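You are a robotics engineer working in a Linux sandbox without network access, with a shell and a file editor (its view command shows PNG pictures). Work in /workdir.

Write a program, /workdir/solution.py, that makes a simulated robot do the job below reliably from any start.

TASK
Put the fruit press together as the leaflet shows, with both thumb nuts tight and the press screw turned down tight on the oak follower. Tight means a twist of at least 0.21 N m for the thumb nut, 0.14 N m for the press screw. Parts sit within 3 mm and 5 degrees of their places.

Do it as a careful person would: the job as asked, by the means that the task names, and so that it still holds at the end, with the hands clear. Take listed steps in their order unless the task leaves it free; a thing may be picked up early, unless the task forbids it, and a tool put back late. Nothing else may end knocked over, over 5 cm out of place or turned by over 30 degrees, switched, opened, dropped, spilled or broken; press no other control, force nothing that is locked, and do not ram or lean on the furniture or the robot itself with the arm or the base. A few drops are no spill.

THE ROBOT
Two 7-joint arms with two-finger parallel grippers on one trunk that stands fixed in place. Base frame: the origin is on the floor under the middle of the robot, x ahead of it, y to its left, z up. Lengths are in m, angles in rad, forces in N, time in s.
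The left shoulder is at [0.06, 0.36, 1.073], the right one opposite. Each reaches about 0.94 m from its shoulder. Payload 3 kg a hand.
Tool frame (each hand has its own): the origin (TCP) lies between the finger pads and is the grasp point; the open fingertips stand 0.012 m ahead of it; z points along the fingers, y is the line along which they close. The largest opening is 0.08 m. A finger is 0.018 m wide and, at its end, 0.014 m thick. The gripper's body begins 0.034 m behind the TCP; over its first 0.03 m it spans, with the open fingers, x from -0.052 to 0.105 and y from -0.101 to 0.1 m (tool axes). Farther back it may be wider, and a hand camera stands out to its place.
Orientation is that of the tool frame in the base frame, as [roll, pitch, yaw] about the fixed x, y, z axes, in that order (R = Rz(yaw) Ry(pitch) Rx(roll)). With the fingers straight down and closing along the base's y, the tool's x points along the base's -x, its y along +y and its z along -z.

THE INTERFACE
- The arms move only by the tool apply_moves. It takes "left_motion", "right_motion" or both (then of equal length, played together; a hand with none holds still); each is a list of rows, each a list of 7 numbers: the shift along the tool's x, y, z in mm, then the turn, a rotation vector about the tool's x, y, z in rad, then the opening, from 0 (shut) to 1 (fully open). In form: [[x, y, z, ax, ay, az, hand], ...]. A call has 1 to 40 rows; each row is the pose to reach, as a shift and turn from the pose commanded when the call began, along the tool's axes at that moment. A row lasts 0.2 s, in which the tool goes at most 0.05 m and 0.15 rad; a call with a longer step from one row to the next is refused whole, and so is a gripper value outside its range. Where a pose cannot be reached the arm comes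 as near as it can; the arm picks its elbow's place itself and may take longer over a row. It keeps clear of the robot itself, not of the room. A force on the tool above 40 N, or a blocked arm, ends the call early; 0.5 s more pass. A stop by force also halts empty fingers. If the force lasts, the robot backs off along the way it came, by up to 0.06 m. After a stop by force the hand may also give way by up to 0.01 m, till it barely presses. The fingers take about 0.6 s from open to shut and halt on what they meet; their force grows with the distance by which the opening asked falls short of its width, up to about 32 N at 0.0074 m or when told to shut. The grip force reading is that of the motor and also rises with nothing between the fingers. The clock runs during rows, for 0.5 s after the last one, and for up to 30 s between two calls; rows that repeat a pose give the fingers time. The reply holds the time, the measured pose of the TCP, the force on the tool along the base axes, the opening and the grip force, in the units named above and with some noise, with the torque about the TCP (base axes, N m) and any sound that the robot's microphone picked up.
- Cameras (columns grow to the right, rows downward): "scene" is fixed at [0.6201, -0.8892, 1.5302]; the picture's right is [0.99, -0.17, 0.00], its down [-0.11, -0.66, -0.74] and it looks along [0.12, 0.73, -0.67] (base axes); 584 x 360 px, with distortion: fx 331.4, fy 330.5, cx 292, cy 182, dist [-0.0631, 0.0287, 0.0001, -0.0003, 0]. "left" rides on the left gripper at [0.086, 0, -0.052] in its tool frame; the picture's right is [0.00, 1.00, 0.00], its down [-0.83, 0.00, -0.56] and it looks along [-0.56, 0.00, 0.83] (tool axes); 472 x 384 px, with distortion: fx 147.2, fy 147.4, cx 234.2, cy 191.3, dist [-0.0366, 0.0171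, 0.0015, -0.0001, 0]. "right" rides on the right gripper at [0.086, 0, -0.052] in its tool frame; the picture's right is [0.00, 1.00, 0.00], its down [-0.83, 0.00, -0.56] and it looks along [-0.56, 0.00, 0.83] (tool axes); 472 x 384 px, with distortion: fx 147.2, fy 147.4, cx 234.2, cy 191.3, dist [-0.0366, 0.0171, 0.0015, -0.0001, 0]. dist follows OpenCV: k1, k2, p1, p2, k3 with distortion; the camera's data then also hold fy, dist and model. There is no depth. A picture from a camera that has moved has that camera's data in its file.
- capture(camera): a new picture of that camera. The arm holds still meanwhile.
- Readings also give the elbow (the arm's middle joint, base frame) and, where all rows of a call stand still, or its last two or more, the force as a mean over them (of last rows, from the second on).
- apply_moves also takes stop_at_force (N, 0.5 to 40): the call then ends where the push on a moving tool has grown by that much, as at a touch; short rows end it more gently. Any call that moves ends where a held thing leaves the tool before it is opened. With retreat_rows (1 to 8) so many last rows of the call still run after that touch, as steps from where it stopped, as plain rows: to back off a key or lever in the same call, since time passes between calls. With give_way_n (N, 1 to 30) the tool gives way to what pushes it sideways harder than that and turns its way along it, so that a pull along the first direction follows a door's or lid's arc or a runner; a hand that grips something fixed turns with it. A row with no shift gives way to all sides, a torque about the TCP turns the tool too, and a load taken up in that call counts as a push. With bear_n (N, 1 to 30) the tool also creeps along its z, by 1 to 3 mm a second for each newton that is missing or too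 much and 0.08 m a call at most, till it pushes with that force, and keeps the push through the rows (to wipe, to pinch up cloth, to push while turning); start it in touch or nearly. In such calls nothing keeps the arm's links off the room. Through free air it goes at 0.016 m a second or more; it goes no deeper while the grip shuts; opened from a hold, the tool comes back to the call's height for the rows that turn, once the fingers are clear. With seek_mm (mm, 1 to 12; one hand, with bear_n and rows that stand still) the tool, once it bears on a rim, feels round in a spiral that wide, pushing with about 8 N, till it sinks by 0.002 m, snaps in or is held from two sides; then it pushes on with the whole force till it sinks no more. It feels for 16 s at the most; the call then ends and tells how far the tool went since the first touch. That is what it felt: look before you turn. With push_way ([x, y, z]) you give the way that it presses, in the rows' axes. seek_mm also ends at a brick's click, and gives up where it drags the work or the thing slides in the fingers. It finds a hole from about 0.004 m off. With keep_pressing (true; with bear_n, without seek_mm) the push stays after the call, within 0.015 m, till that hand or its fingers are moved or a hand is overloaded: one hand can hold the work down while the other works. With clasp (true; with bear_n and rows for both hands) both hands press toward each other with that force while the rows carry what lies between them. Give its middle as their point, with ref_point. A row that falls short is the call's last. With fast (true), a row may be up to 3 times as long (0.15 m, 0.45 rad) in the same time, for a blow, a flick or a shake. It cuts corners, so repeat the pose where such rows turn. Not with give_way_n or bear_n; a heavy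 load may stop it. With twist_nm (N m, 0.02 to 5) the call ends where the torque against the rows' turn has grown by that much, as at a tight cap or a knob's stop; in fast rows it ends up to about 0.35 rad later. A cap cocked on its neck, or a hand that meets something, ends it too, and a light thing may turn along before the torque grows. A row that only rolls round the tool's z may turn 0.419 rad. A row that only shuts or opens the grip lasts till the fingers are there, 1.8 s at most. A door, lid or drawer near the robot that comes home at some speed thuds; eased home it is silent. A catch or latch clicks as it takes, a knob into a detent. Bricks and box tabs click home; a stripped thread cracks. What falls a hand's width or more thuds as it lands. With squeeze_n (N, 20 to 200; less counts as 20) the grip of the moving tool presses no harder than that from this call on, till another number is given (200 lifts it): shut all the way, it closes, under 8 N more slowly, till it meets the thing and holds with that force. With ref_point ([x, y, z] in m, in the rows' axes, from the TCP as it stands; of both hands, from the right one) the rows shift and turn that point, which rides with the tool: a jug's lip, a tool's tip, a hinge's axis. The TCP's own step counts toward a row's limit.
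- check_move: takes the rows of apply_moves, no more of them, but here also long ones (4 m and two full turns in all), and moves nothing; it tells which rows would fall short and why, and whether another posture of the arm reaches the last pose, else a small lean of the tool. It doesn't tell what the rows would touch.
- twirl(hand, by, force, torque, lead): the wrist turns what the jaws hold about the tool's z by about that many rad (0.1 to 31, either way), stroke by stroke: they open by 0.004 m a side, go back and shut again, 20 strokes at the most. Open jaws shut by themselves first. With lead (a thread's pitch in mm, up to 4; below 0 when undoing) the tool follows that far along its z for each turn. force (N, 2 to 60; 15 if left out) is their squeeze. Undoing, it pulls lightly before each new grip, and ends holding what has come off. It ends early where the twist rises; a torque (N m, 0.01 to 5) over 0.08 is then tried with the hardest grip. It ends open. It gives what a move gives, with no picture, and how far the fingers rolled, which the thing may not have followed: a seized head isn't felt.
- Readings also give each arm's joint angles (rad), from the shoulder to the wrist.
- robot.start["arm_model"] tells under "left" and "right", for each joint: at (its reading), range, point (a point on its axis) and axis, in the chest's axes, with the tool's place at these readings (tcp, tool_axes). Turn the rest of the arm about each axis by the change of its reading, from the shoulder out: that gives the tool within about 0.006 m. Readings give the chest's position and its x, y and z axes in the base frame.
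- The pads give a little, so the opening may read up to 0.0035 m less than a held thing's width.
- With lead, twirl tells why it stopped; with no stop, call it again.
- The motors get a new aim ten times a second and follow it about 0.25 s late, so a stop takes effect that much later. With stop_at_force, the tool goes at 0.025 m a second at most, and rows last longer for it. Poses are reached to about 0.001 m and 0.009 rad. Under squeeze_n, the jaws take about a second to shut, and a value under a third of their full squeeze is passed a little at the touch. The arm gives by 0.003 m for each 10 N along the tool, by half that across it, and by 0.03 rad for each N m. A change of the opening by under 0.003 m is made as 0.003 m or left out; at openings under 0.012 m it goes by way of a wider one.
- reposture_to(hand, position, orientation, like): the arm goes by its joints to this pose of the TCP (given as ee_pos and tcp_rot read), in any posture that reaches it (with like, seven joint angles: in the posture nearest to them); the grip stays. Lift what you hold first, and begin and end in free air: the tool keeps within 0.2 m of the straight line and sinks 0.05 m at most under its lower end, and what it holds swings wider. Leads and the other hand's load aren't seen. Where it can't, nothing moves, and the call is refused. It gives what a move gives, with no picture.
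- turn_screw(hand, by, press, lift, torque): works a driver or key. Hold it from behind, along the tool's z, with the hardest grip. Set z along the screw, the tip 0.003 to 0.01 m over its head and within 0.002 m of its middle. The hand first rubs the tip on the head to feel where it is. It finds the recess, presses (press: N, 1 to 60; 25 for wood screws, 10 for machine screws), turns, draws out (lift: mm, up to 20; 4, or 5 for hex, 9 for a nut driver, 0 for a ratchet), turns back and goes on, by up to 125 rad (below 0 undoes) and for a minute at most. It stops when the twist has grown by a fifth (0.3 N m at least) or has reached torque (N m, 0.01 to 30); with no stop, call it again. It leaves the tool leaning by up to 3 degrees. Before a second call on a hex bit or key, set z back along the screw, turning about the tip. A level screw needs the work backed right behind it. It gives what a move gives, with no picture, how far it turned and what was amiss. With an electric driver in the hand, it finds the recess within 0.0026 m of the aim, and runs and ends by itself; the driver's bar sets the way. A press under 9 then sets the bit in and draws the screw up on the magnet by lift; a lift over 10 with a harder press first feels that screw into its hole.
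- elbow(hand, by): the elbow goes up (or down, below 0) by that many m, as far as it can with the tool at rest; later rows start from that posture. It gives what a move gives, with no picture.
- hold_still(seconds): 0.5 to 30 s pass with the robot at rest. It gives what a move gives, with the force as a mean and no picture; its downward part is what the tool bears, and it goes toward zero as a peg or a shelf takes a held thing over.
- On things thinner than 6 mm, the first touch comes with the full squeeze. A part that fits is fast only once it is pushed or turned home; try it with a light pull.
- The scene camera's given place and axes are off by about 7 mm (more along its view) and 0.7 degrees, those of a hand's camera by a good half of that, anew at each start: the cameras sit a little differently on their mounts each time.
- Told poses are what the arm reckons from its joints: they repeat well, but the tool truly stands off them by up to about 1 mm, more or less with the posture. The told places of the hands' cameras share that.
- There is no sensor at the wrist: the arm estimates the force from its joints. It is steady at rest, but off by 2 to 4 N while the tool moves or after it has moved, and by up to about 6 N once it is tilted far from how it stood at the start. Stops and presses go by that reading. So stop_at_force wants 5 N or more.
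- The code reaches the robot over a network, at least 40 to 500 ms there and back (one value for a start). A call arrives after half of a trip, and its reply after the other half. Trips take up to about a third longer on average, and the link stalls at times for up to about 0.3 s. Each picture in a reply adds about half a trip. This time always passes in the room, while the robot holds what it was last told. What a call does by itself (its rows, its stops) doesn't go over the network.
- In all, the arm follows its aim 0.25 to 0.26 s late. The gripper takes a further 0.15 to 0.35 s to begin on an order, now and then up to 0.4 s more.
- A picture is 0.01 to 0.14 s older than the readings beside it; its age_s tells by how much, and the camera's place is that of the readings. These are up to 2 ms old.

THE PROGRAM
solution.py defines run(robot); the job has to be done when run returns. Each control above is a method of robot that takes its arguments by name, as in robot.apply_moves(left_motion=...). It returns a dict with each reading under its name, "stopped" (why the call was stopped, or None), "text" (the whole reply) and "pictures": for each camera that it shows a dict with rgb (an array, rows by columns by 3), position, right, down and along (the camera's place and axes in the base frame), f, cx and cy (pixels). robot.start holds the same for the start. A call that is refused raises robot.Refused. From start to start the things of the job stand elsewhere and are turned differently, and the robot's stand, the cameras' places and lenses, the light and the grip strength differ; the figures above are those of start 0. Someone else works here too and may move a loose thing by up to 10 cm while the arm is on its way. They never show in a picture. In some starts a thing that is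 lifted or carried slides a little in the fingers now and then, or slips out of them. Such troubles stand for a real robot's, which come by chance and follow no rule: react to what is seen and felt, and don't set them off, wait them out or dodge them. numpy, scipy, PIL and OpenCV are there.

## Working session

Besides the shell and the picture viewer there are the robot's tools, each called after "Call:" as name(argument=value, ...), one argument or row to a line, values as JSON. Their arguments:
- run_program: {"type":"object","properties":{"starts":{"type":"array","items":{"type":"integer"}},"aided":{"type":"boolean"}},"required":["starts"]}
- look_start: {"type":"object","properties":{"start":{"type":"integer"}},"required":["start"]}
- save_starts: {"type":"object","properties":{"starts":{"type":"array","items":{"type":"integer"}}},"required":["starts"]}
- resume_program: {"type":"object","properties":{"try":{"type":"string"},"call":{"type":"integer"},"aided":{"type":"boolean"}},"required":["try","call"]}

Start 0 reads:
time: 0.0
left_ee_pos: [0.3406, 0.6725, 1.0218]
left_tcp_rot: [-3.141, 0.0, 3.141]
left_wrist_force: [0.0, 0.0, 0.0]
left_ft_torque: [0.0, 0.0, 0.0]
left_gripper_width: 0.0799
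left_finger_force: 0.1
left_joint angles: [-0.848, -0.323, 0.009, 2.553, 0.003, 0.911, -0.841]
left_elbow: [0.0459, 0.3431, 1.3991]
right_ee_pos: [0.5309, -0.2228, 1.0684]
right_tcp_rot: [3.141, 0.0, -3.141]
right_wrist_force: [0.0, 0.0, 0.0]
right_ft_torque: [0.0, 0.0, 0.0]
right_gripper_width: 0.0799
right_finger_force: 0.1
right_joint angles: [0.183, -0.166, 0.098, 2.265, 0.019, 1.04, 0.269]
right_elbow: [0.0871, -0.3469, 1.398]
chest position: [0.0001, -0.0003, 1.073]
chest axes: [[1.0, 0.0, 0.0], [0.0, 1.0, 0.0], [0.0, 0.0, 1.0]]
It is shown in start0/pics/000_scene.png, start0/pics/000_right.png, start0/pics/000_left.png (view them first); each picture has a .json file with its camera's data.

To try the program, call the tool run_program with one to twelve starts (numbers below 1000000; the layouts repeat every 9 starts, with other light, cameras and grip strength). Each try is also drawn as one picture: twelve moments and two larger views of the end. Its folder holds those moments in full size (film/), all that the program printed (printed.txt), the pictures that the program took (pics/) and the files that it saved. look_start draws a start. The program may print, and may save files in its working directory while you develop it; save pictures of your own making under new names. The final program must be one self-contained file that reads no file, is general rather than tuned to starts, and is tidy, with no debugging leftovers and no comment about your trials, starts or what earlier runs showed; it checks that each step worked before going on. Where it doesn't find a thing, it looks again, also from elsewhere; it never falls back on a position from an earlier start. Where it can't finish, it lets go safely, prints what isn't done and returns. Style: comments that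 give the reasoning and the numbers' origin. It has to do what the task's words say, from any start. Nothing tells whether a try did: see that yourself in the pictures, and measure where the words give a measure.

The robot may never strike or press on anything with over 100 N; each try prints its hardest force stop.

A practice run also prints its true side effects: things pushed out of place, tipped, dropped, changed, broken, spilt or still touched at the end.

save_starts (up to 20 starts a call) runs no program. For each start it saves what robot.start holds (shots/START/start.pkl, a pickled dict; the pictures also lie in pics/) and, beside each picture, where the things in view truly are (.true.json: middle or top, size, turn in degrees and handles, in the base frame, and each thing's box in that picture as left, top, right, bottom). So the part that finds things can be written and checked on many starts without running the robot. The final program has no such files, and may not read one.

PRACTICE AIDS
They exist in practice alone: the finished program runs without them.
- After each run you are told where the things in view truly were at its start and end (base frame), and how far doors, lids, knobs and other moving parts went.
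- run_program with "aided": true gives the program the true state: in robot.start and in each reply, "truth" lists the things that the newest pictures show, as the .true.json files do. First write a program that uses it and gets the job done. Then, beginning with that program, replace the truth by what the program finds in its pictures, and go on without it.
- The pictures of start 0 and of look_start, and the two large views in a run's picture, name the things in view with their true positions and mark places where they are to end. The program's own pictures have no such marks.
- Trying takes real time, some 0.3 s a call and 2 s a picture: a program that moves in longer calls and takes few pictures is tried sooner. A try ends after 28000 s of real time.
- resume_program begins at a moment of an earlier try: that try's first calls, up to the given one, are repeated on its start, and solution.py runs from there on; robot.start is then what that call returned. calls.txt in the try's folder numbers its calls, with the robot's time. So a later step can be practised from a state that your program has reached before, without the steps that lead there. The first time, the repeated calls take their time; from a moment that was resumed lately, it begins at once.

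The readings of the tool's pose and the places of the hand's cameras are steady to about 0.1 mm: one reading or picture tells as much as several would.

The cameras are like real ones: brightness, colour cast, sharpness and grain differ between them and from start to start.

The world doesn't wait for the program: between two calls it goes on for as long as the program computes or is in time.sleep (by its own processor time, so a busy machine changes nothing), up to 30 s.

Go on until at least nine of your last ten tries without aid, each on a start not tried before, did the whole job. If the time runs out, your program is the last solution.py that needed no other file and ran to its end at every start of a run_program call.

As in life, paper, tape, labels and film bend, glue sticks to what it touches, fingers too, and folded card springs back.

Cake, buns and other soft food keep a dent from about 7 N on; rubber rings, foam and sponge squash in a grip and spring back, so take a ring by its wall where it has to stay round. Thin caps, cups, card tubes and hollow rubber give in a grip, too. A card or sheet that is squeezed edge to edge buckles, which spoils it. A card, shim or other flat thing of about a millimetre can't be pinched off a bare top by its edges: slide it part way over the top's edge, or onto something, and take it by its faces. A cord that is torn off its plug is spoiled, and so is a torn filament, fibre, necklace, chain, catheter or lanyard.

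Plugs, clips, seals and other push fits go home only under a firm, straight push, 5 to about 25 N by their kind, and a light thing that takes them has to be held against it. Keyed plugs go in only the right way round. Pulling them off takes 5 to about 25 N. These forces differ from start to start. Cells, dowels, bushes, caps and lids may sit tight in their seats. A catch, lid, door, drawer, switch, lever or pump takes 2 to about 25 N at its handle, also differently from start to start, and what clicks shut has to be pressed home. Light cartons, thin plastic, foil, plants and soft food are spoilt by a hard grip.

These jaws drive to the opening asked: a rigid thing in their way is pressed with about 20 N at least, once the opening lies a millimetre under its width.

```bash
cd /workdir; ls -laR . | head -50; cat start0/pics/*.json; nproc; free -g; python3 -c "import cv2, numpy, scipy; print(cv2.__version__, numpy.__version__, scipy.__version__)"; pip list 2>/dev/null
```

```text
.:
total 16
drwxr-xr-x  4 agent agent 4096 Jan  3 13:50 .
drwxr-xr-x 22 root  root  4096 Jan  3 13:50 ..
drwxr-xr-x  2 agent agent 4096 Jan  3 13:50 pics
drwxr-xr-x  3 agent agent 4096 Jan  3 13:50 start0

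./pics:
total 8
drwxr-xr-x 2 agent agent 4096 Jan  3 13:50 .
drwxr-xr-x 4 agent agent 4096 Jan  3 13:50 ..

./start0:
total 12
drwxr-xr-x 3 agent agent 4096 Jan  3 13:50 .
drwxr-xr-x 4 agent agent 4096 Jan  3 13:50 ..
drwxr-xr-x 2 agent agent 4096 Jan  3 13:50 pics

./start0/pics:
total 904
drwxr-xr-x 2 agent agent   4096 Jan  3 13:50 .
drwxr-xr-x 3 agent agent   4096 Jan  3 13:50 ..
-rw-r--r-- 1 agent agent    275 Jan  1  1970 000_left.json
-rw-r--r-- 1 agent agent 278516 Jan  1  1970 000_left.png
-rw-r--r-- 1 agent agent    275 Jan  1  1970 000_right.json
-rw-r--r-- 1 agent agent 259375 Jan  1  1970 000_right.png
-rw-r--r-- 1 agent agent    276 Jan  1  1970 000_scene.json
-rw-r--r-- 1 agent agent 364423 Jan  1  1970 000_scene.png
{"position": [0.2551, 0.6724, 1.074], "right": [0.0006, 1.0, -0.0007], "down": [0.8268, -0.0002, 0.5624], "along": [0.5624, -0.0009, -0.8268], "f": 147.2, "cx": 234.2, "cy": 191.3, "fy": 147.4, "dist": [-0.0366, 0.0171, 0.0015, -0.0001, 0], "model": "radial", "age_s": 0.102}{"position": [0.4455, -0.2234, 1.1207], "right": [0.0011, 1.0, -0.0004], "down": [0.8268, -0.0007, 0.5627], "along": [0.5627, -0.001, -0.8268], "f": 147.2, "cx": 234.2, "cy": 191.3, "fy": 147.4, "dist": [-0.0366, 0.0171, 0.0015, -0.0001, 0], "model": "radial", "age_s": 0.09}{"position": [0.6201, -0.8892, 1.5302], "right": [0.9862, -0.1655, 0.0], "down": [-0.1108, -0.6601, -0.743], "along": [0.123, 0.7327, -0.6693], "f": 331.4, "cx": 292.0, "cy": 182.0, "fy": 330.5, "dist": [-0.0631, 0.0287, 0.0001, -0.0003, 0], "model": "radial", "age_s": 0.092}2
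               total        used        free      shared  buff/cache   available
Mem:               3           0           3           0           0           3
Swap:              0           0           0
4.12.0 2.3.5 1.16.1
```

View /workdir/start0/pics/000_scene.png

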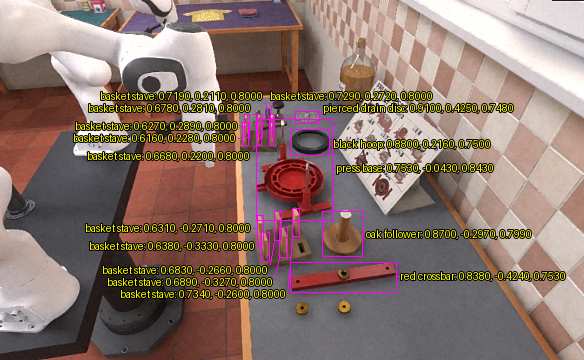

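View /workdir/start0/pics/000_right.png

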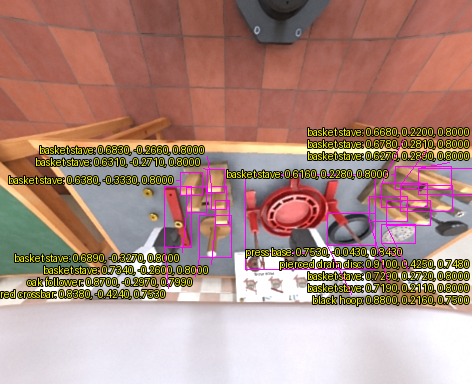

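View /workdir/start0/pics/000_left.png

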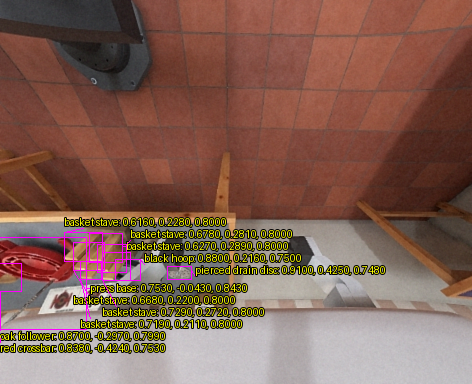

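Call:
save_starts(
  starts=[0,1,2,3,4,5,6,7,8,9,10,11,12,13,14,15,16,17],
)

```text
shots/0: start.pkl, pics/000_scene.true.json, pics/000_right.true.json, pics/000_left.true.json
shots/1: start.pkl, pics/000_scene.true.json, pics/000_right.true.json, pics/000_left.true.json
shots/2: start.pkl, pics/000_scene.true.json, pics/000_right.true.json, pics/000_left.true.json
shots/3: start.pkl, pics/000_scene.true.json, pics/000_right.true.json, pics/000_left.true.json
shots/4: start.pkl, pics/000_scene.true.json, pics/000_right.true.json, pics/000_left.true.json
shots/5: start.pkl, pics/000_scene.true.json, pics/000_right.true.json, pics/000_left.true.json
shots/6: start.pkl, pics/000_scene.true.json, pics/000_right.true.json, pics/000_left.true.json
shots/7: start.pkl, pics/000_scene.true.json, pics/000_right.true.json, pics/000_left.true.json
shots/8: start.pkl, pics/000_scene.true.json, pics/000_right.true.json, pics/000_left.true.json
shots/9: start.pkl, pics/000_scene.true.json, pics/000_right.true.json, pics/000_left.true.json
shots/10: start.pkl, pics/000_scene.true.json, pics/000_right.true.json, pics/000_left.true.json
shots/11: start.pkl, pics/000_scene.true.json, pics/000_right.true.json, pics/000_left.true.json
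shots/12: start.pkl, pics/000_scene.true.json, pics/000_right.true.json, pics/000_left.true.json
shots/13: start.pkl, pics/000_scene.true.json, pics/000_right.true.json, pics/000_left.true.json
shots/14: start.pkl, pics/000_scene.true.json, pics/000_right.true.json, pics/000_left.true.json
shots/15: start.pkl, pics/000_scene.true.json, pics/000_right.true.json, pics/000_left.true.json
shots/16: start.pkl, pics/000_scene.true.json, pics/000_right.true.json, pics/000_left.true.json
shots/17: start.pkl, pics/000_scene.true.json, pics/000_right.true.json, pics/000_left.true.json
```

Call:
look_start(
  start=1,
)

```text
time: 0.0
left_ee_pos: [0.4547, 0.3491, 1.0944]
left_tcp_rot: [-3.141, 0.0, -3.14]
left_wrist_force: [0.0, 0.0, 0.0]
left_ft_torque: [0.0, 0.0, 0.0]
left_gripper_width: 0.08
left_finger_force: 0.1
left_joint angles: [0.028, -0.489, 0.0, 2.501, 0.0, 1.129, 0.028]
left_elbow: [-0.016, 0.3619, 1.391]
right_ee_pos: [0.599, -0.1197, 1.1028]
right_tcp_rot: [3.14, 0.0, -3.141]
right_wrist_force: [0.0, 0.0, 0.0]
right_ft_torque: [0.0, 0.0, 0.0]
right_gripper_width: 0.08
right_finger_force: 0.1
right_joint angles: [0.337, 0.106, 0.086, 1.854, -0.009, 1.183, 0.424]
right_elbow: [0.1659, -0.3151, 1.3791]
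chest position: [-0.0002, -0.0001, 1.0728]
chest axes: [[1.0, 0.0002, 0.0], [-0.0002, 1.0, 0.0], [0.0, 0.0, 1.0]]
pictures: runs/002_start1/pics/000_scene.png, runs/002_start1/pics/000_right.png, runs/002_start1/pics/000_left.png
```

```bash
cd /workdir; ls -R shots/0 runs; cat shots/0/pics/000_scene.true.json; echo; cat shots/0/pics/000_right.true.json; python3 -c "
import pickle
d=pickle.load(open('shots/0/start.pkl','rb'))
for k,v in d.items():
    if k=='pictures':
        for c,p in v.items(): print(c,{a:(b.shape if hasattr(b,'shape') else b) for a,b in p.items()})
    else: print(k,v)
"
```

```text
runs:
002_start1

runs/002_start1:
pics

runs/002_start1/pics:
000_left.json
000_left.png
000_right.json
000_right.png
000_scene.json
000_scene.png

shots/0:
pics
start.pkl

shots/0/pics:
000_left.json
000_left.png
000_left.true.json
000_right.json
000_right.png
000_right.true.json
000_scene.json
000_scene.png
000_scene.true.json
{"time_s": 0.0, "things": [{"name": "press base", "centre": [0.753, -0.043, 0.843], "size": [0.29, 0.235, 0.206], "yaw": -81.0, "tilt": 0, "foot_top_z": [0.74, 0.946], "box": [256, 119, 332, 220]}, {"name": "pierced drain disc", "centre": [0.91, 0.425, 0.748], "size": [0.109, 0.109, 0.017], "yaw": -96.0, "tilt": 0, "foot_top_z": [0.74, 0.757], "box": [295, 111, 319, 123]}, {"name": "basket stave", "centre": [0.627, 0.289, 0.8], "size": [0.032, 0.012, 0.105], "yaw": -99.0, "tilt": 0, "foot_top_z": [0.748, 0.853], "box": [244, 114, 249, 137]}, {"name": "basket stave", "centre": [0.616, 0.228, 0.8], "size": [0.032, 0.012, 0.105], "yaw": -99.0, "tilt": 0, "foot_top_z": [0.748, 0.853], "box": [242, 122, 248, 145]}, {"name": "basket stave", "centre": [0.678, 0.281, 0.8], "size": [0.032, 0.012, 0.105], "yaw": -99.0, "tilt": 0, "foot_top_z": [0.748, 0.853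], "box": [257, 114, 262, 137]}, {"name": "basket stave", "centre": [0.668, 0.22, 0.8], "size": [0.032, 0.012, 0.105], "yaw": -99.0, "tilt": 0, "foot_top_z": [0.748, 0.853], "box": [256, 122, 261, 145]}, {"name": "basket stave", "centre": [0.729, 0.272, 0.8], "size": [0.032, 0.012, 0.105], "yaw": -99.0, "tilt": 0, "foot_top_z": [0.748, 0.853], "box": [270, 114, 274, 136]}, {"name": "basket stave", "centre": [0.719, 0.211, 0.8], "size": [0.032, 0.012, 0.105], "yaw": -99.0, "tilt": 0, "foot_top_z": [0.748, 0.853], "box": [269, 122, 273, 145]}, {"name": "basket stave", "centre": [0.631, -0.271, 0.8], "size": [0.032, 0.012, 0.105], "yaw": -84.0, "tilt": 0, "foot_top_z": [0.748, 0.853], "box": [257, 215, 263, 244]}, {"name": "basket stave", "centre": [0.638, -0.333, 0.8], "size": [0.032, 0.012, 0.105], "yaw": -84.0, "tilt": 0, "foot_top_z": [0.748, 0.853], "box": [261, 232, 269, 261]}, {"name": "basket stave", "centre": [0.683, -0.266, 0.8], "size": [0.032, 0.012, 0.105], "yaw": -84.0, "tilt": 0, "foot_top_z": [0.748, 0.853], "box": [274, 211, 281, 240]}, {"name": "basket stave", "centre": [0.689, -0.327, 0.8], "size": [0.032, 0.012, 0.105], "yaw": -84.0, "tilt": 0, "foot_top_z": [0.748, 0.853], "box": [279, 227, 287, 257]}, {"name": "basket stave", "centre": [0.734, -0.26, 0.8], "size": [0.032, 0.012, 0.105], "yaw": -84.0, "tilt": 0, "foot_top_z": [0.748, 0.853], "box": [292, 208, 299, 236]}, {"name": "black hoop", "centre": [0.88, 0.216, 0.75], "size": [0.157, 0.155, 0.021], "yaw": -91.0, "tilt": 0, "foot_top_z": [0.74, 0.761], "box": [291, 129, 329, 155]}, {"name": "oak follower", "centre": [0.87, -0.297, 0.799], "size": [0.116, 0.116, 0.118], "yaw": -83.0, "tilt": 0, "foot_top_z": [0.74, 0.858], "box": [322, 211, 362, 256]}, {"name": "red crossbar", "centre": [0.838, -0.424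, 0.753], "size": [0.286, 0.034, 0.026], "yaw": 0.0, "tilt": 0, "foot_top_z": [0.74, 0.766], "box": [290, 262, 396, 292]}]}
{"time_s": 0.0, "things": [{"name": "press base", "centre": [0.753, -0.043, 0.843], "size": [0.29, 0.235, 0.206], "yaw": -81.0, "tilt": 0, "foot_top_z": [0.74, 0.946], "box": [245, 174, 375, 269]}, {"name": "pierced drain disc", "centre": [0.91, 0.425, 0.748], "size": [0.109, 0.109, 0.017], "yaw": -96.0, "tilt": 0, "foot_top_z": [0.74, 0.757], "box": [381, 224, 415, 243]}, {"name": "basket stave", "centre": [0.627, 0.289, 0.8], "size": [0.032, 0.012, 0.105], "yaw": -99.0, "tilt": 0, "foot_top_z": [0.748, 0.853], "box": [418, 168, 480, 194]}, {"name": "basket stave", "centre": [0.616, 0.228, 0.8], "size": [0.032, 0.012, 0.105], "yaw": -99.0, "tilt": 0, "foot_top_z": [0.748, 0.853], "box": [395, 166, 451, 189]}, {"name": "basket stave", "centre": [0.678, 0.281, 0.8], "size": [0.032, 0.012, 0.105], "yaw": -99.0, "tilt": 0, "foot_top_z": [0.748, 0.853], "box": [400, 185, 452, 211]}, {"name": "basket stave", "centre": [0.668, 0.22, 0.8], "size": [0.032, 0.012, 0.105], "yaw": -99.0, "tilt": 0, "foot_top_z": [0.748, 0.853], "box": [381, 183, 427, 207]}, {"name": "basket stave", "centre": [0.729, 0.272, 0.8], "size": [0.032, 0.012, 0.105], "yaw": -99.0, "tilt": 0, "foot_top_z": [0.748, 0.853], "box": [386, 200, 430, 225]}, {"name": "basket stave", "centre": [0.719, 0.211, 0.8], "size": [0.032, 0.012, 0.105], "yaw": -99.0, "tilt": 0, "foot_top_z": [0.748, 0.853], "box": [369, 196, 407, 221]}, {"name": "basket stave", "centre": [0.631, -0.271, 0.8], "size": [0.032, 0.012, 0.105], "yaw": -84.0, "tilt": 0, "foot_top_z": [0.748, 0.853], "box": [207, 169, 224, 192]}, {"name": "basket stave", "centre": [0.638, -0.333, 0.8], "size": [0.032, 0.012, 0.105], "yaw": -84.0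, "tilt": 0, "foot_top_z": [0.748, 0.853], "box": [180, 172, 202, 195]}, {"name": "basket stave", "centre": [0.683, -0.266, 0.8], "size": [0.032, 0.012, 0.105], "yaw": -84.0, "tilt": 0, "foot_top_z": [0.748, 0.853], "box": [211, 186, 226, 209]}, {"name": "basket stave", "centre": [0.689, -0.327, 0.8], "size": [0.032, 0.012, 0.105], "yaw": -84.0, "tilt": 0, "foot_top_z": [0.748, 0.853], "box": [186, 187, 206, 212]}, {"name": "basket stave", "centre": [0.734, -0.26, 0.8], "size": [0.032, 0.012, 0.105], "yaw": -84.0, "tilt": 0, "foot_top_z": [0.748, 0.853], "box": [215, 200, 229, 224]}, {"name": "black hoop", "centre": [0.88, 0.216, 0.75], "size": [0.157, 0.155, 0.021], "yaw": -91.0, "tilt": 0, "foot_top_z": [0.74, 0.761], "box": [327, 213, 375, 245]}, {"name": "oak follower", "centre": [0.87, -0.297, 0.799], "size": [0.116, 0.116, 0.118], "yaw": -83.0, "tilt": 0, "foot_top_z": [0.74, 0.858], "box": [199, 215, 231, 257]}, {"name": "red crossbar", "centre": [0.838, -0.424, 0.753], "size": [0.286, 0.034, 0.026], "yaw": 0.0, "tilt": 0, "foot_top_z": [0.74, 0.766], "box": [164, 186, 191, 247]}]}stopped None
text time: 0.0
left_ee_pos: [0.3406, 0.6725, 1.0218]
left_tcp_rot: [-3.141, 0.0, 3.141]
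left_wrist_force: [0.0, 0.0, 0.0]
left_ft_torque: [0.0, 0.0, 0.0]
left_gripper_width: 0.0799
left_finger_force: 0.1
left_joint angles: [-0.848, -0.323, 0.009, 2.553, 0.003, 0.911, -0.841]
left_elbow: [0.0459, 0.3431, 1.3991]
right_ee_pos: [0.5309, -0.2228, 1.0684]
right_tcp_rot: [3.141, 0.0, -3.141]
right_wrist_force: [0.0, 0.0, 0.0]
right_ft_torque: [0.0, 0.0, 0.0]
right_gripper_width: 0.0799
right_finger_force: 0.1
right_joint angles: [0.183, -0.166, 0.098, 2.265, 0.019, 1.04, 0.269]
right_elbow: [0.0871, -0.3469, 1.398]
chest position: [0.0001, -0.0003, 1.073]
chest axes: [[1.0, 0.0, 0.0], [0.0, 1.0, 0.0], [0.0, 0.0, 1.0]]
time 0.0
left_ee_pos [0.3406, 0.6725, 1.0218]
left_tcp_rot [-3.141, 0.0, 3.141]
left_wrist_force [0.0, 0.0, 0.0]
left_ft_torque [0.0, 0.0, 0.0]
left_gripper_width 0.0799
left_finger_force 0.1
left_joint angles [-0.848, -0.323, 0.009, 2.553, 0.003, 0.911, -0.841]
left_elbow [0.0459, 0.3431, 1.3991]
right_ee_pos [0.5309, -0.2228, 1.0684]
right_tcp_rot [3.141, 0.0, -3.141]
right_wrist_force [0.0, 0.0, 0.0]
right_ft_torque [0.0, 0.0, 0.0]
right_gripper_width 0.0799
right_finger_force 0.1
right_joint angles [0.183, -0.166, 0.098, 2.265, 0.019, 1.04, 0.269]
right_elbow [0.0871, -0.3469, 1.398]
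chest position [0.0001, -0.0003, 1.073]
chest axes [[1.0, 0.0, 0.0], [0.0, 1.0, 0.0], [0.0, 0.0, 1.0]]
scene {'position': (3,), 'right': (3,), 'down': (3,), 'along': (3,), 'f': 331.4, 'cx': 292.0, 'cy': 182.0, 'fy': 330.5, 'dist': (5,), 'model': 'radial', 'age_s': 0.092, 'rgb': (360, 584, 3)}
right {'position': (3,), 'right': (3,), 'down': (3,), 'along': (3,), 'f': 147.2, 'cx': 234.2, 'cy': 191.3, 'fy': 147.4, 'dist': (5,), 'model': 'radial', 'age_s': 0.09, 'rgb': (384, 472, 3)}
left {'position': (3,), 'right': (3,), 'down': (3,), 'along': (3,), 'f': 147.2, 'cx': 234.2, 'cy': 191.3, 'fy': 147.4, 'dist': (5,), 'model': 'radial', 'age_s': 0.102, 'rgb': (384, 472, 3)}
arm_model {'left': {'at': [-0.84823, -0.32289, 0.00873, 2.55307, 0.00384, 0.91159, -0.84142], 'range': [[-2.86234, 2.86234], [-1.72788, 1.72788], [-2.86234, 2.86234], [0.10472, 3.03687], [-2.86234, 2.86234], [-0.57596, 3.12414], [-3.64774, 2.07694]], 'point': [[0.06, 0.36, 0.0], [0.06, 0.36, 0.0], [-0.0063, 0.2848, 0.2997], [0.046, 0.343, 0.3258], [0.282, 0.6069, 0.1558], [0.282, 0.6069, 0.1558], [0.3406, 0.6725, 0.0487]], 'axis': [[0.0, 0.0, -1.0], [-0.7501, 0.6614, 0.0], [0.2099, 0.238, -0.9483], [-0.7445, 0.6676, 0.0028], [-0.5263, -0.5895, 0.6127], [-0.7461, 0.6659, -0.0002], [0.0, 0.0003, 1.0]], 'slides': [False, False, False, False, False, False, False], 'tcp': [0.3406, 0.6725, -0.0513], 'tool_axes': [[-1.0, -0.0008, 0.0], [-0.0008, 1.0, -0.0003], [0.0, -0.0003, -1.0]]}, 'right': {'at': [0.18291, -0.16633, 0.09704, 2.26596, 0.0185, 1.04091, 0.26913], 'range': [[-2.86234, 2.86234], [-1.72788, 1.72788], [-2.86234, 2.86234], [0.10472, 3.03687], [-2.86234, 2.86234], [-0.57596, 3.12414], [-3.64774, 2.07694]], 'point': [[0.06, -0.36, 0.0], [0.06, -0.36, 0.0], [0.0086, -0.3695, 0.3116], [0.0867, -0.3469, 0.3252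], [0.446, -0.2462, 0.2025], [0.446, -0.2462, 0.2025], [0.5308, -0.2228, 0.0955]], 'axis': [[0.0, 0.0, 1.0], [-0.1819, 0.9833, 0.0], [-0.1628, -0.0301, 0.9862], [-0.275, 0.9613, -0.016], [0.832, 0.2295, -0.5051], [-0.266, 0.964, -0.0001], [0.0003, 0.0, -1.0]], 'slides': [False, False, False, False, False, False, False], 'tcp': [0.5309, -0.2228, -0.0045], 'tool_axes': [[-1.0, -0.0002, -0.0003], [-0.0002, 1.0, 0.0], [0.0003, 0.0, -1.0]]}}
```

View /workdir/runs/002_start1/pics/000_scene.png

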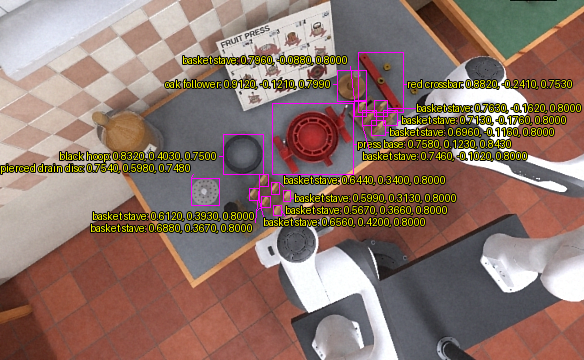

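```bash
cd /workdir; mkdir -p tmp; cat > tmp/mont.py <<'E'
import pickle,cv2,numpy as np
for cam in ['scene','right','left']:
    ims=[]
    for s in range(9):
        d=pickle.load(open(f'shots/{s}/start.pkl','rb'))
        im=d['pictures'][cam]['rgb'][:,:,::-1].copy()
        cv2.putText(im,str(s),(5,20),0,0.7,(0,255,0),2)
        ims.append(im)
        if cam=='scene': print(s,d['pictures'][cam]['position'],d['pictures'][cam]['f'],d['pictures'][cam]['rgb'].shape,d['pictures']['left']['f'],d['pictures']['left']['rgb'].shape,d['left_ee_pos'],d['right_ee_pos'],d['chest position'])
    h=max(i.shape[0] for i in ims);w=max(i.shape[1] for i in ims)
    ims=[cv2.copyMakeBorder(i,0,h-i.shape[0],0,w-i.shape[1],0) for i in ims]
    cv2.imwrite(f'tmp/m_{cam}.png',np.vstack([np.hstack(ims[i*3:i*3+3]) for i in range(3)]))
E
python3 tmp/mont.py; python3 - <<'E'
import json,glob
for s in range(18):
    T={}
    for c in ['scene','left','right']:
        for t in json.load(open(f'/workdir/shots/{s}/pics/000_{c}.true.json'))['things']:
            T[(t['name'],tuple(t['centre']))]=t
    print('---',s)
    for k,t in sorted(T.items()):
        if s<9 or 'base' in k[0]: print(k,t['size'],t['yaw'],t['foot_top_z'], {a:b for a,b in t.items() if a not in('name','centre','size','yaw','foot_top_z','box','tilt')})
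E
```

```text
0 [ 0.6201 -0.8892  1.5302] 331.4 (360, 584, 3) 147.2 (384, 472, 3) [0.3406, 0.6725, 1.0218] [0.5309, -0.2228, 1.0684] [0.0001, -0.0003, 1.073]
1 [0.4802 0.3469 1.9054] 298.6 (360, 584, 3) 147.2 (384, 472, 3) [0.4547, 0.3491, 1.0944] [0.599, -0.1197, 1.1028] [-0.0002, -0.0001, 1.0728]
2 [0.4371 0.1382 1.9176] 321.6 (360, 584, 3) 147.2 (384, 472, 3) [0.4417, 0.3263, 0.9999] [0.5488, -0.1772, 1.0076] [-0.0001, -0.0001, 1.073]
3 [ 0.479  -0.2139  1.9254] 374.2 (360, 584, 3) 147.2 (384, 472, 3) [0.624, 0.2131, 1.0702] [0.5412, -0.2396, 1.0225] [-0.0003, -0.0001, 1.0728]
4 [0.5416 0.2733 1.9271] 316.4 (360, 584, 3) 147.2 (384, 472, 3) [0.5566, 0.3069, 1.0471] [0.6288, -0.1728, 1.0299] [0.0001, 0.0001, 1.073]
5 [ 0.5776 -0.3937  1.8674] 302.2 (360, 584, 3) 147.2 (384, 472, 3) [0.6354, 0.2583, 1.0568] [0.6506, -0.1984, 1.0503] [0.0, -0.0, 1.0732]
6 [ 0.3409 -0.2415  2.1953] 455.9 (360, 584, 3) 147.2 (384, 472, 3) [0.5374, 0.2699, 1.0438] [0.672, -0.1944, 1.0847] [0.0001, 0.0, 1.0729]
7 [ 0.6031 -0.3059  1.8438] 297.8 (360, 584, 3) 147.2 (384, 472, 3) [0.4927, 0.3224, 1.1052] [0.6485, -0.1201, 1.0313] [-0.0, -0.0, 1.0731]
8 [ 0.5157 -0.1802  1.9041] 359.7 (360, 584, 3) 147.2 (384, 472, 3) [0.5053, 0.3285, 1.0659] [0.6001, -0.0398, 1.0973] [0.0, -0.0, 1.0732]
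--- 0
('basket stave', (0.616, 0.228, 0.8)) [0.032, 0.012, 0.105] -99.0 [0.748, 0.853] {}
('basket stave', (0.627, 0.289, 0.8)) [0.032, 0.012, 0.105] -99.0 [0.748, 0.853] {}
('basket stave', (0.631, -0.271, 0.8)) [0.032, 0.012, 0.105] -84.0 [0.748, 0.853] {}
('basket stave', (0.638, -0.333, 0.8)) [0.032, 0.012, 0.105] -84.0 [0.748, 0.853] {}
('basket stave', (0.668, 0.22, 0.8)) [0.032, 0.012, 0.105] -99.0 [0.748, 0.853] {}
('basket stave', (0.678, 0.281, 0.8)) [0.032, 0.012, 0.105] -99.0 [0.748, 0.853] {}
('basket stave', (0.683, -0.266, 0.8)) [0.032, 0.012, 0.105] -84.0 [0.748, 0.853] {}
('basket stave', (0.689, -0.327, 0.8)) [0.032, 0.012, 0.105] -84.0 [0.748, 0.853] {}
('basket stave', (0.719, 0.211, 0.8)) [0.032, 0.012, 0.105] -99.0 [0.748, 0.853] {}
('basket stave', (0.729, 0.272, 0.8)) [0.032, 0.012, 0.105] -99.0 [0.748, 0.853] {}
('basket stave', (0.734, -0.26, 0.8)) [0.032, 0.012, 0.105] -84.0 [0.748, 0.853] {}
('black hoop', (0.88, 0.216, 0.75)) [0.157, 0.155, 0.021] -91.0 [0.74, 0.761] {}
('oak follower', (0.87, -0.297, 0.799)) [0.116, 0.116, 0.118] -83.0 [0.74, 0.858] {}
('pierced drain disc', (0.91, 0.425, 0.748)) [0.109, 0.109, 0.017] -96.0 [0.74, 0.757] {}
('press base', (0.753, -0.043, 0.843)) [0.29, 0.235, 0.206] -81.0 [0.74, 0.946] {}
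('red crossbar', (0.838, -0.424, 0.753)) [0.286, 0.034, 0.026] 0.0 [0.74, 0.766] {}
--- 1
('basket stave', (0.567, 0.366, 0.8)) [0.032, 0.012, 0.105] -59.0 [0.748, 0.853] {}
('basket stave', (0.599, 0.313, 0.8)) [0.032, 0.012, 0.105] -59.0 [0.748, 0.853] {}
('basket stave', (0.612, 0.393, 0.8)) [0.032, 0.012, 0.105] -59.0 [0.748, 0.853] {}
('basket stave', (0.644, 0.34, 0.8)) [0.032, 0.012, 0.105] -59.0 [0.748, 0.853] {}
('basket stave', (0.656, 0.42, 0.8)) [0.032, 0.012, 0.105] -59.0 [0.748, 0.853] {}
('basket stave', (0.688, 0.367, 0.8)) [0.032, 0.012, 0.105] -59.0 [0.748, 0.853] {}
('basket stave', (0.696, -0.116, 0.8)) [0.032, 0.012, 0.105] -74.0 [0.748, 0.853] {}
('basket stave', (0.713, -0.176, 0.8)) [0.032, 0.012, 0.105] -74.0 [0.748, 0.853] {}
('basket stave', (0.746, -0.102, 0.8)) [0.032, 0.012, 0.105] -74.0 [0.748, 0.853] {}
('basket stave', (0.763, -0.162, 0.8)) [0.032, 0.012, 0.105] -74.0 [0.748, 0.853] {}
('basket stave', (0.796, -0.088, 0.8)) [0.032, 0.012, 0.105] -74.0 [0.748, 0.853] {}
('black hoop', (0.832, 0.403, 0.75)) [0.157, 0.155, 0.021] -82.0 [0.74, 0.761] {}
('oak follower', (0.912, -0.121, 0.799)) [0.116, 0.116, 0.118] -79.0 [0.74, 0.858] {}
('pierced drain disc', (0.754, 0.598, 0.748)) [0.109, 0.109, 0.017] -82.0 [0.74, 0.757] {}
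('press base', (0.758, 0.123, 0.843)) [0.29, 0.235, 0.206] -84.0 [0.74, 0.946] {}
('red crossbar', (0.882, -0.241, 0.753)) [0.286, 0.034, 0.026] 5.0 [0.74, 0.766] {}
--- 2
('basket stave', (0.598, 0.283, 0.8)) [0.032, 0.012, 0.105] -107.0 [0.748, 0.853] {}
('basket stave', (0.615, 0.343, 0.8)) [0.032, 0.012, 0.105] -107.0 [0.748, 0.853] {}
('basket stave', (0.648, 0.269, 0.8)) [0.032, 0.012, 0.105] -107.0 [0.748, 0.853] {}
('basket stave', (0.657, -0.208, 0.8)) [0.032, 0.012, 0.105] -85.0 [0.748, 0.853] {}
('basket stave', (0.662, -0.27, 0.8)) [0.032, 0.012, 0.105] -85.0 [0.748, 0.853] {}
('basket stave', (0.665, 0.328, 0.8)) [0.032, 0.012, 0.105] -107.0 [0.748, 0.853] {}
('basket stave', (0.697, 0.254, 0.8)) [0.032, 0.012, 0.105] -107.0 [0.748, 0.853] {}
('basket stave', (0.709, -0.204, 0.8)) [0.032, 0.012, 0.105] -85.0 [0.748, 0.853] {}
('basket stave', (0.714, -0.266, 0.8)) [0.032, 0.012, 0.105] -85.0 [0.748, 0.853] {}
('basket stave', (0.715, 0.313, 0.8)) [0.032, 0.012, 0.105] -107.0 [0.748, 0.853] {}
('basket stave', (0.761, -0.2, 0.8)) [0.032, 0.012, 0.105] -85.0 [0.748, 0.853] {}
('black hoop', (0.857, 0.306, 0.75)) [0.157, 0.155, 0.021] -86.0 [0.74, 0.761] {}
('oak follower', (0.91, -0.221, 0.799)) [0.116, 0.116, 0.118] -94.0 [0.74, 0.858] {}
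('pierced drain disc', (0.839, 0.467, 0.748)) [0.109, 0.109, 0.017] -77.0 [0.74, 0.757] {}
('press base', (0.804, 0.026, 0.843)) [0.29, 0.235, 0.206] -98.0 [0.74, 0.946] {}
('red crossbar', (0.878, -0.343, 0.753)) [0.286, 0.034, 0.026] 9.0 [0.74, 0.766] {}
--- 3
('basket stave', (0.609, -0.435, 0.8)) [0.032, 0.012, 0.105] -100.0 [0.748, 0.853] {}
('basket stave', (0.62, -0.374, 0.8)) [0.032, 0.012, 0.105] -100.0 [0.748, 0.853] {}
('basket stave', (0.657, 0.096, 0.8)) [0.032, 0.012, 0.105] -97.0 [0.748, 0.853] {}
('basket stave', (0.66, -0.444, 0.8)) [0.032, 0.012, 0.105] -100.0 [0.748, 0.853] {}
('basket stave', (0.664, 0.158, 0.8)) [0.032, 0.012, 0.105] -97.0 [0.748, 0.853] {}
('basket stave', (0.671, -0.383, 0.8)) [0.032, 0.012, 0.105] -100.0 [0.748, 0.853] {}
('basket stave', (0.708, 0.09, 0.8)) [0.032, 0.012, 0.105] -97.0 [0.748, 0.853] {}
('basket stave', (0.715, 0.152, 0.8)) [0.032, 0.012, 0.105] -97.0 [0.748, 0.853] {}
('basket stave', (0.722, -0.393, 0.8)) [0.032, 0.012, 0.105] -100.0 [0.748, 0.853] {}
('basket stave', (0.76, 0.084, 0.8)) [0.032, 0.012, 0.105] -97.0 [0.748, 0.853] {}
('basket stave', (0.767, 0.146, 0.8)) [0.032, 0.012, 0.105] -97.0 [0.748, 0.853] {}
('black hoop', (0.897, 0.11, 0.75)) [0.157, 0.155, 0.021] -97.0 [0.74, 0.761] {}
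('oak follower', (0.867, -0.418, 0.799)) [0.116, 0.116, 0.118] -96.0 [0.74, 0.858] {}
('pierced drain disc', (0.942, 0.291, 0.748)) [0.109, 0.109, 0.017] -99.0 [0.74, 0.757] {}
('press base', (0.814, -0.13, 0.843)) [0.29, 0.235, 0.206] -95.0 [0.74, 0.946] {}
('red crossbar', (0.698, -0.532, 0.753)) [0.286, 0.034, 0.026] -7.0 [0.74, 0.766] {}
--- 4
('basket stave', (0.611, 0.319, 0.8)) [0.032, 0.012, 0.105] -82.0 [0.748, 0.853] {}
('basket stave', (0.62, 0.258, 0.8)) [0.032, 0.012, 0.105] -82.0 [0.748, 0.853] {}
('basket stave', (0.652, -0.209, 0.8)) [0.032, 0.012, 0.105] -83.0 [0.748, 0.853] {}
('basket stave', (0.659, -0.27, 0.8)) [0.032, 0.012, 0.105] -83.0 [0.748, 0.853] {}
('basket stave', (0.662, 0.327, 0.8)) [0.032, 0.012, 0.105] -82.0 [0.748, 0.853] {}
('basket stave', (0.671, 0.265, 0.8)) [0.032, 0.012, 0.105] -82.0 [0.748, 0.853] {}
('basket stave', (0.704, -0.202, 0.8)) [0.032, 0.012, 0.105] -83.0 [0.748, 0.853] {}
('basket stave', (0.711, -0.264, 0.8)) [0.032, 0.012, 0.105] -83.0 [0.748, 0.853] {}
('basket stave', (0.714, 0.334, 0.8)) [0.032, 0.012, 0.105] -82.0 [0.748, 0.853] {}
('basket stave', (0.723, 0.273, 0.8)) [0.032, 0.012, 0.105] -82.0 [0.748, 0.853] {}
('basket stave', (0.755, -0.196, 0.8)) [0.032, 0.012, 0.105] -83.0 [0.748, 0.853] {}
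('black hoop', (0.873, 0.304, 0.75)) [0.157, 0.155, 0.021] -95.0 [0.74, 0.761] {}
('oak follower', (0.86, -0.212, 0.799)) [0.116, 0.116, 0.118] -83.0 [0.74, 0.858] {}
('pierced drain disc', (0.849, 0.514, 0.748)) [0.109, 0.109, 0.017] -107.0 [0.74, 0.757] {}
('press base', (0.765, 0.011, 0.843)) [0.29, 0.235, 0.206] -79.0 [0.74, 0.946] {}
('red crossbar', (0.772, -0.336, 0.753)) [0.286, 0.034, 0.026] 8.0 [0.74, 0.766] {}
--- 5
('basket stave', (0.628, -0.374, 0.8)) [0.032, 0.012, 0.105] -96.0 [0.748, 0.853] {}
('basket stave', (0.633, 0.208, 0.8)) [0.032, 0.012, 0.105] -83.0 [0.748, 0.853] {}
('basket stave', (0.635, -0.312, 0.8)) [0.032, 0.012, 0.105] -96.0 [0.748, 0.853] {}
('basket stave', (0.64, 0.146, 0.8)) [0.032, 0.012, 0.105] -83.0 [0.748, 0.853] {}
('basket stave', (0.68, -0.38, 0.8)) [0.032, 0.012, 0.105] -96.0 [0.748, 0.853] {}
('basket stave', (0.684, 0.214, 0.8)) [0.032, 0.012, 0.105] -83.0 [0.748, 0.853] {}
('basket stave', (0.687, -0.318, 0.8)) [0.032, 0.012, 0.105] -96.0 [0.748, 0.853] {}
('basket stave', (0.692, 0.152, 0.8)) [0.032, 0.012, 0.105] -83.0 [0.748, 0.853] {}
('basket stave', (0.736, 0.22, 0.8)) [0.032, 0.012, 0.105] -83.0 [0.748, 0.853] {}
('basket stave', (0.738, -0.324, 0.8)) [0.032, 0.012, 0.105] -96.0 [0.748, 0.853] {}
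('basket stave', (0.743, 0.158, 0.8)) [0.032, 0.012, 0.105] -83.0 [0.748, 0.853] {}
('black hoop', (0.883, 0.201, 0.75)) [0.157, 0.155, 0.021] -88.0 [0.74, 0.761] {}
('oak follower', (0.914, -0.334, 0.799)) [0.116, 0.116, 0.118] -92.0 [0.74, 0.858] {}
('pierced drain disc', (0.908, 0.369, 0.748)) [0.109, 0.109, 0.017] -105.0 [0.74, 0.757] {}
('press base', (0.779, -0.075, 0.843)) [0.29, 0.235, 0.206] -103.0 [0.74, 0.946] {}
('red crossbar', (0.798, -0.454, 0.753)) [0.286, 0.034, 0.026] -3.0 [0.74, 0.766] {}
--- 6
('basket stave', (0.651, 0.202, 0.8)) [0.032, 0.012, 0.105] -102.0 [0.748, 0.853] {}
('basket stave', (0.66, -0.351, 0.8)) [0.032, 0.012, 0.105] -90.0 [0.748, 0.853] {}
('basket stave', (0.661, -0.289, 0.8)) [0.032, 0.012, 0.105] -90.0 [0.748, 0.853] {}
('basket stave', (0.664, 0.262, 0.8)) [0.032, 0.012, 0.105] -102.0 [0.748, 0.853] {}
('basket stave', (0.702, 0.191, 0.8)) [0.032, 0.012, 0.105] -102.0 [0.748, 0.853] {}
('basket stave', (0.712, -0.351, 0.8)) [0.032, 0.012, 0.105] -90.0 [0.748, 0.853] {}
('basket stave', (0.713, -0.289, 0.8)) [0.032, 0.012, 0.105] -90.0 [0.748, 0.853] {}
('basket stave', (0.715, 0.251, 0.8)) [0.032, 0.012, 0.105] -102.0 [0.748, 0.853] {}
('basket stave', (0.753, 0.18, 0.8)) [0.032, 0.012, 0.105] -102.0 [0.748, 0.853] {}
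('basket stave', (0.765, -0.289, 0.8)) [0.032, 0.012, 0.105] -90.0 [0.748, 0.853] {}
('basket stave', (0.766, 0.24, 0.8)) [0.032, 0.012, 0.105] -102.0 [0.748, 0.853] {}
('black hoop', (0.904, 0.18, 0.75)) [0.157, 0.155, 0.021] -92.0 [0.74, 0.761] {}
('oak follower', (0.869, -0.316, 0.799)) [0.116, 0.116, 0.118] -88.0 [0.74, 0.858] {}
('pierced drain disc', (0.908, 0.356, 0.748)) [0.109, 0.109, 0.017] -85.0 [0.74, 0.757] {}
('press base', (0.773, -0.078, 0.843)) [0.29, 0.235, 0.206] -95.0 [0.74, 0.946] {}
('red crossbar', (0.856, -0.448, 0.753)) [0.286, 0.034, 0.026] -1.0 [0.74, 0.766] {}
--- 7
('basket stave', (0.62, -0.278, 0.8)) [0.032, 0.012, 0.105] -91.0 [0.748, 0.853] {}
('basket stave', (0.621, -0.216, 0.8)) [0.032, 0.012, 0.105] -91.0 [0.748, 0.853] {}
('basket stave', (0.632, 0.252, 0.8)) [0.032, 0.012, 0.105] -76.0 [0.748, 0.853] {}
('basket stave', (0.647, 0.191, 0.8)) [0.032, 0.012, 0.105] -76.0 [0.748, 0.853] {}
('basket stave', (0.672, -0.279, 0.8)) [0.032, 0.012, 0.105] -91.0 [0.748, 0.853] {}
('basket stave', (0.673, -0.217, 0.8)) [0.032, 0.012, 0.105] -91.0 [0.748, 0.853] {}
('basket stave', (0.683, 0.264, 0.8)) [0.032, 0.012, 0.105] -76.0 [0.748, 0.853] {}
('basket stave', (0.697, 0.204, 0.8)) [0.032, 0.012, 0.105] -76.0 [0.748, 0.853] {}
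('basket stave', (0.725, -0.218, 0.8)) [0.032, 0.012, 0.105] -91.0 [0.748, 0.853] {}
('basket stave', (0.733, 0.276, 0.8)) [0.032, 0.012, 0.105] -76.0 [0.748, 0.853] {}
('basket stave', (0.748, 0.216, 0.8)) [0.032, 0.012, 0.105] -76.0 [0.748, 0.853] {}
('black hoop', (0.922, 0.246, 0.75)) [0.157, 0.155, 0.021] -82.0 [0.74, 0.761] {}
('oak follower', (0.828, -0.247, 0.799)) [0.116, 0.116, 0.118] -84.0 [0.74, 0.858] {}
('pierced drain disc', (0.892, 0.417, 0.748)) [0.109, 0.109, 0.017] -84.0 [0.74, 0.757] {}
('press base', (0.74, -0.011, 0.843)) [0.29, 0.235, 0.206] -92.0 [0.74, 0.946] {}
('red crossbar', (0.783, -0.412, 0.753)) [0.286, 0.034, 0.026] 3.0 [0.74, 0.766] {}
--- 8
('basket stave', (0.587, 0.35, 0.8)) [0.032, 0.012, 0.105] -75.0 [0.748, 0.853] {}
('basket stave', (0.603, 0.29, 0.8)) [0.032, 0.012, 0.105] -75.0 [0.748, 0.853] {}
('basket stave', (0.638, 0.363, 0.8)) [0.032, 0.012, 0.105] -75.0 [0.748, 0.853] {}
('basket stave', (0.653, 0.303, 0.8)) [0.032, 0.012, 0.105] -75.0 [0.748, 0.853] {}
('basket stave', (0.688, 0.376, 0.8)) [0.032, 0.012, 0.105] -75.0 [0.748, 0.853] {}
('basket stave', (0.698, -0.176, 0.8)) [0.032, 0.012, 0.105] -102.0 [0.748, 0.853] {}
('basket stave', (0.704, 0.316, 0.8)) [0.032, 0.012, 0.105] -75.0 [0.748, 0.853] {}
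('basket stave', (0.711, -0.115, 0.8)) [0.032, 0.012, 0.105] -102.0 [0.748, 0.853] {}
('basket stave', (0.749, -0.186, 0.8)) [0.032, 0.012, 0.105] -102.0 [0.748, 0.853] {}
('basket stave', (0.762, -0.126, 0.8)) [0.032, 0.012, 0.105] -102.0 [0.748, 0.853] {}
('basket stave', (0.813, -0.136, 0.8)) [0.032, 0.012, 0.105] -102.0 [0.748, 0.853] {}
('black hoop', (0.848, 0.403, 0.75)) [0.157, 0.155, 0.021] -84.0 [0.74, 0.761] {}
('oak follower', (0.92, -0.12, 0.799)) [0.116, 0.116, 0.118] -83.0 [0.74, 0.858] {}
('pierced drain disc', (0.854, 0.593, 0.748)) [0.109, 0.109, 0.017] -104.0 [0.74, 0.757] {}
('press base', (0.807, 0.117, 0.843)) [0.29, 0.235, 0.206] -78.0 [0.74, 0.946] {}
('red crossbar', (0.819, -0.28, 0.753)) [0.286, 0.034, 0.026] 9.0 [0.74, 0.766] {}
--- 9
('press base', (0.753, -0.043, 0.843)) [0.29, 0.235, 0.206] -81.0 [0.74, 0.946] {}
--- 10
('press base', (0.758, 0.123, 0.843)) [0.29, 0.235, 0.206] -84.0 [0.74, 0.946] {}
--- 11
('press base', (0.804, 0.026, 0.843)) [0.29, 0.235, 0.206] -98.0 [0.74, 0.946] {}
--- 12
('press base', (0.814, -0.13, 0.843)) [0.29, 0.235, 0.206] -95.0 [0.74, 0.946] {}
--- 13
('press base', (0.765, 0.011, 0.843)) [0.29, 0.235, 0.206] -79.0 [0.74, 0.946] {}
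--- 14
('press base', (0.779, -0.075, 0.843)) [0.29, 0.235, 0.206] -103.0 [0.74, 0.946] {}
--- 15
('press base', (0.773, -0.078, 0.843)) [0.29, 0.235, 0.206] -95.0 [0.74, 0.946] {}
--- 16
('press base', (0.74, -0.011, 0.843)) [0.29, 0.235, 0.206] -92.0 [0.74, 0.946] {}
--- 17
('press base', (0.807, 0.117, 0.843)) [0.29, 0.235, 0.206] -78.0 [0.74, 0.946] {}
```

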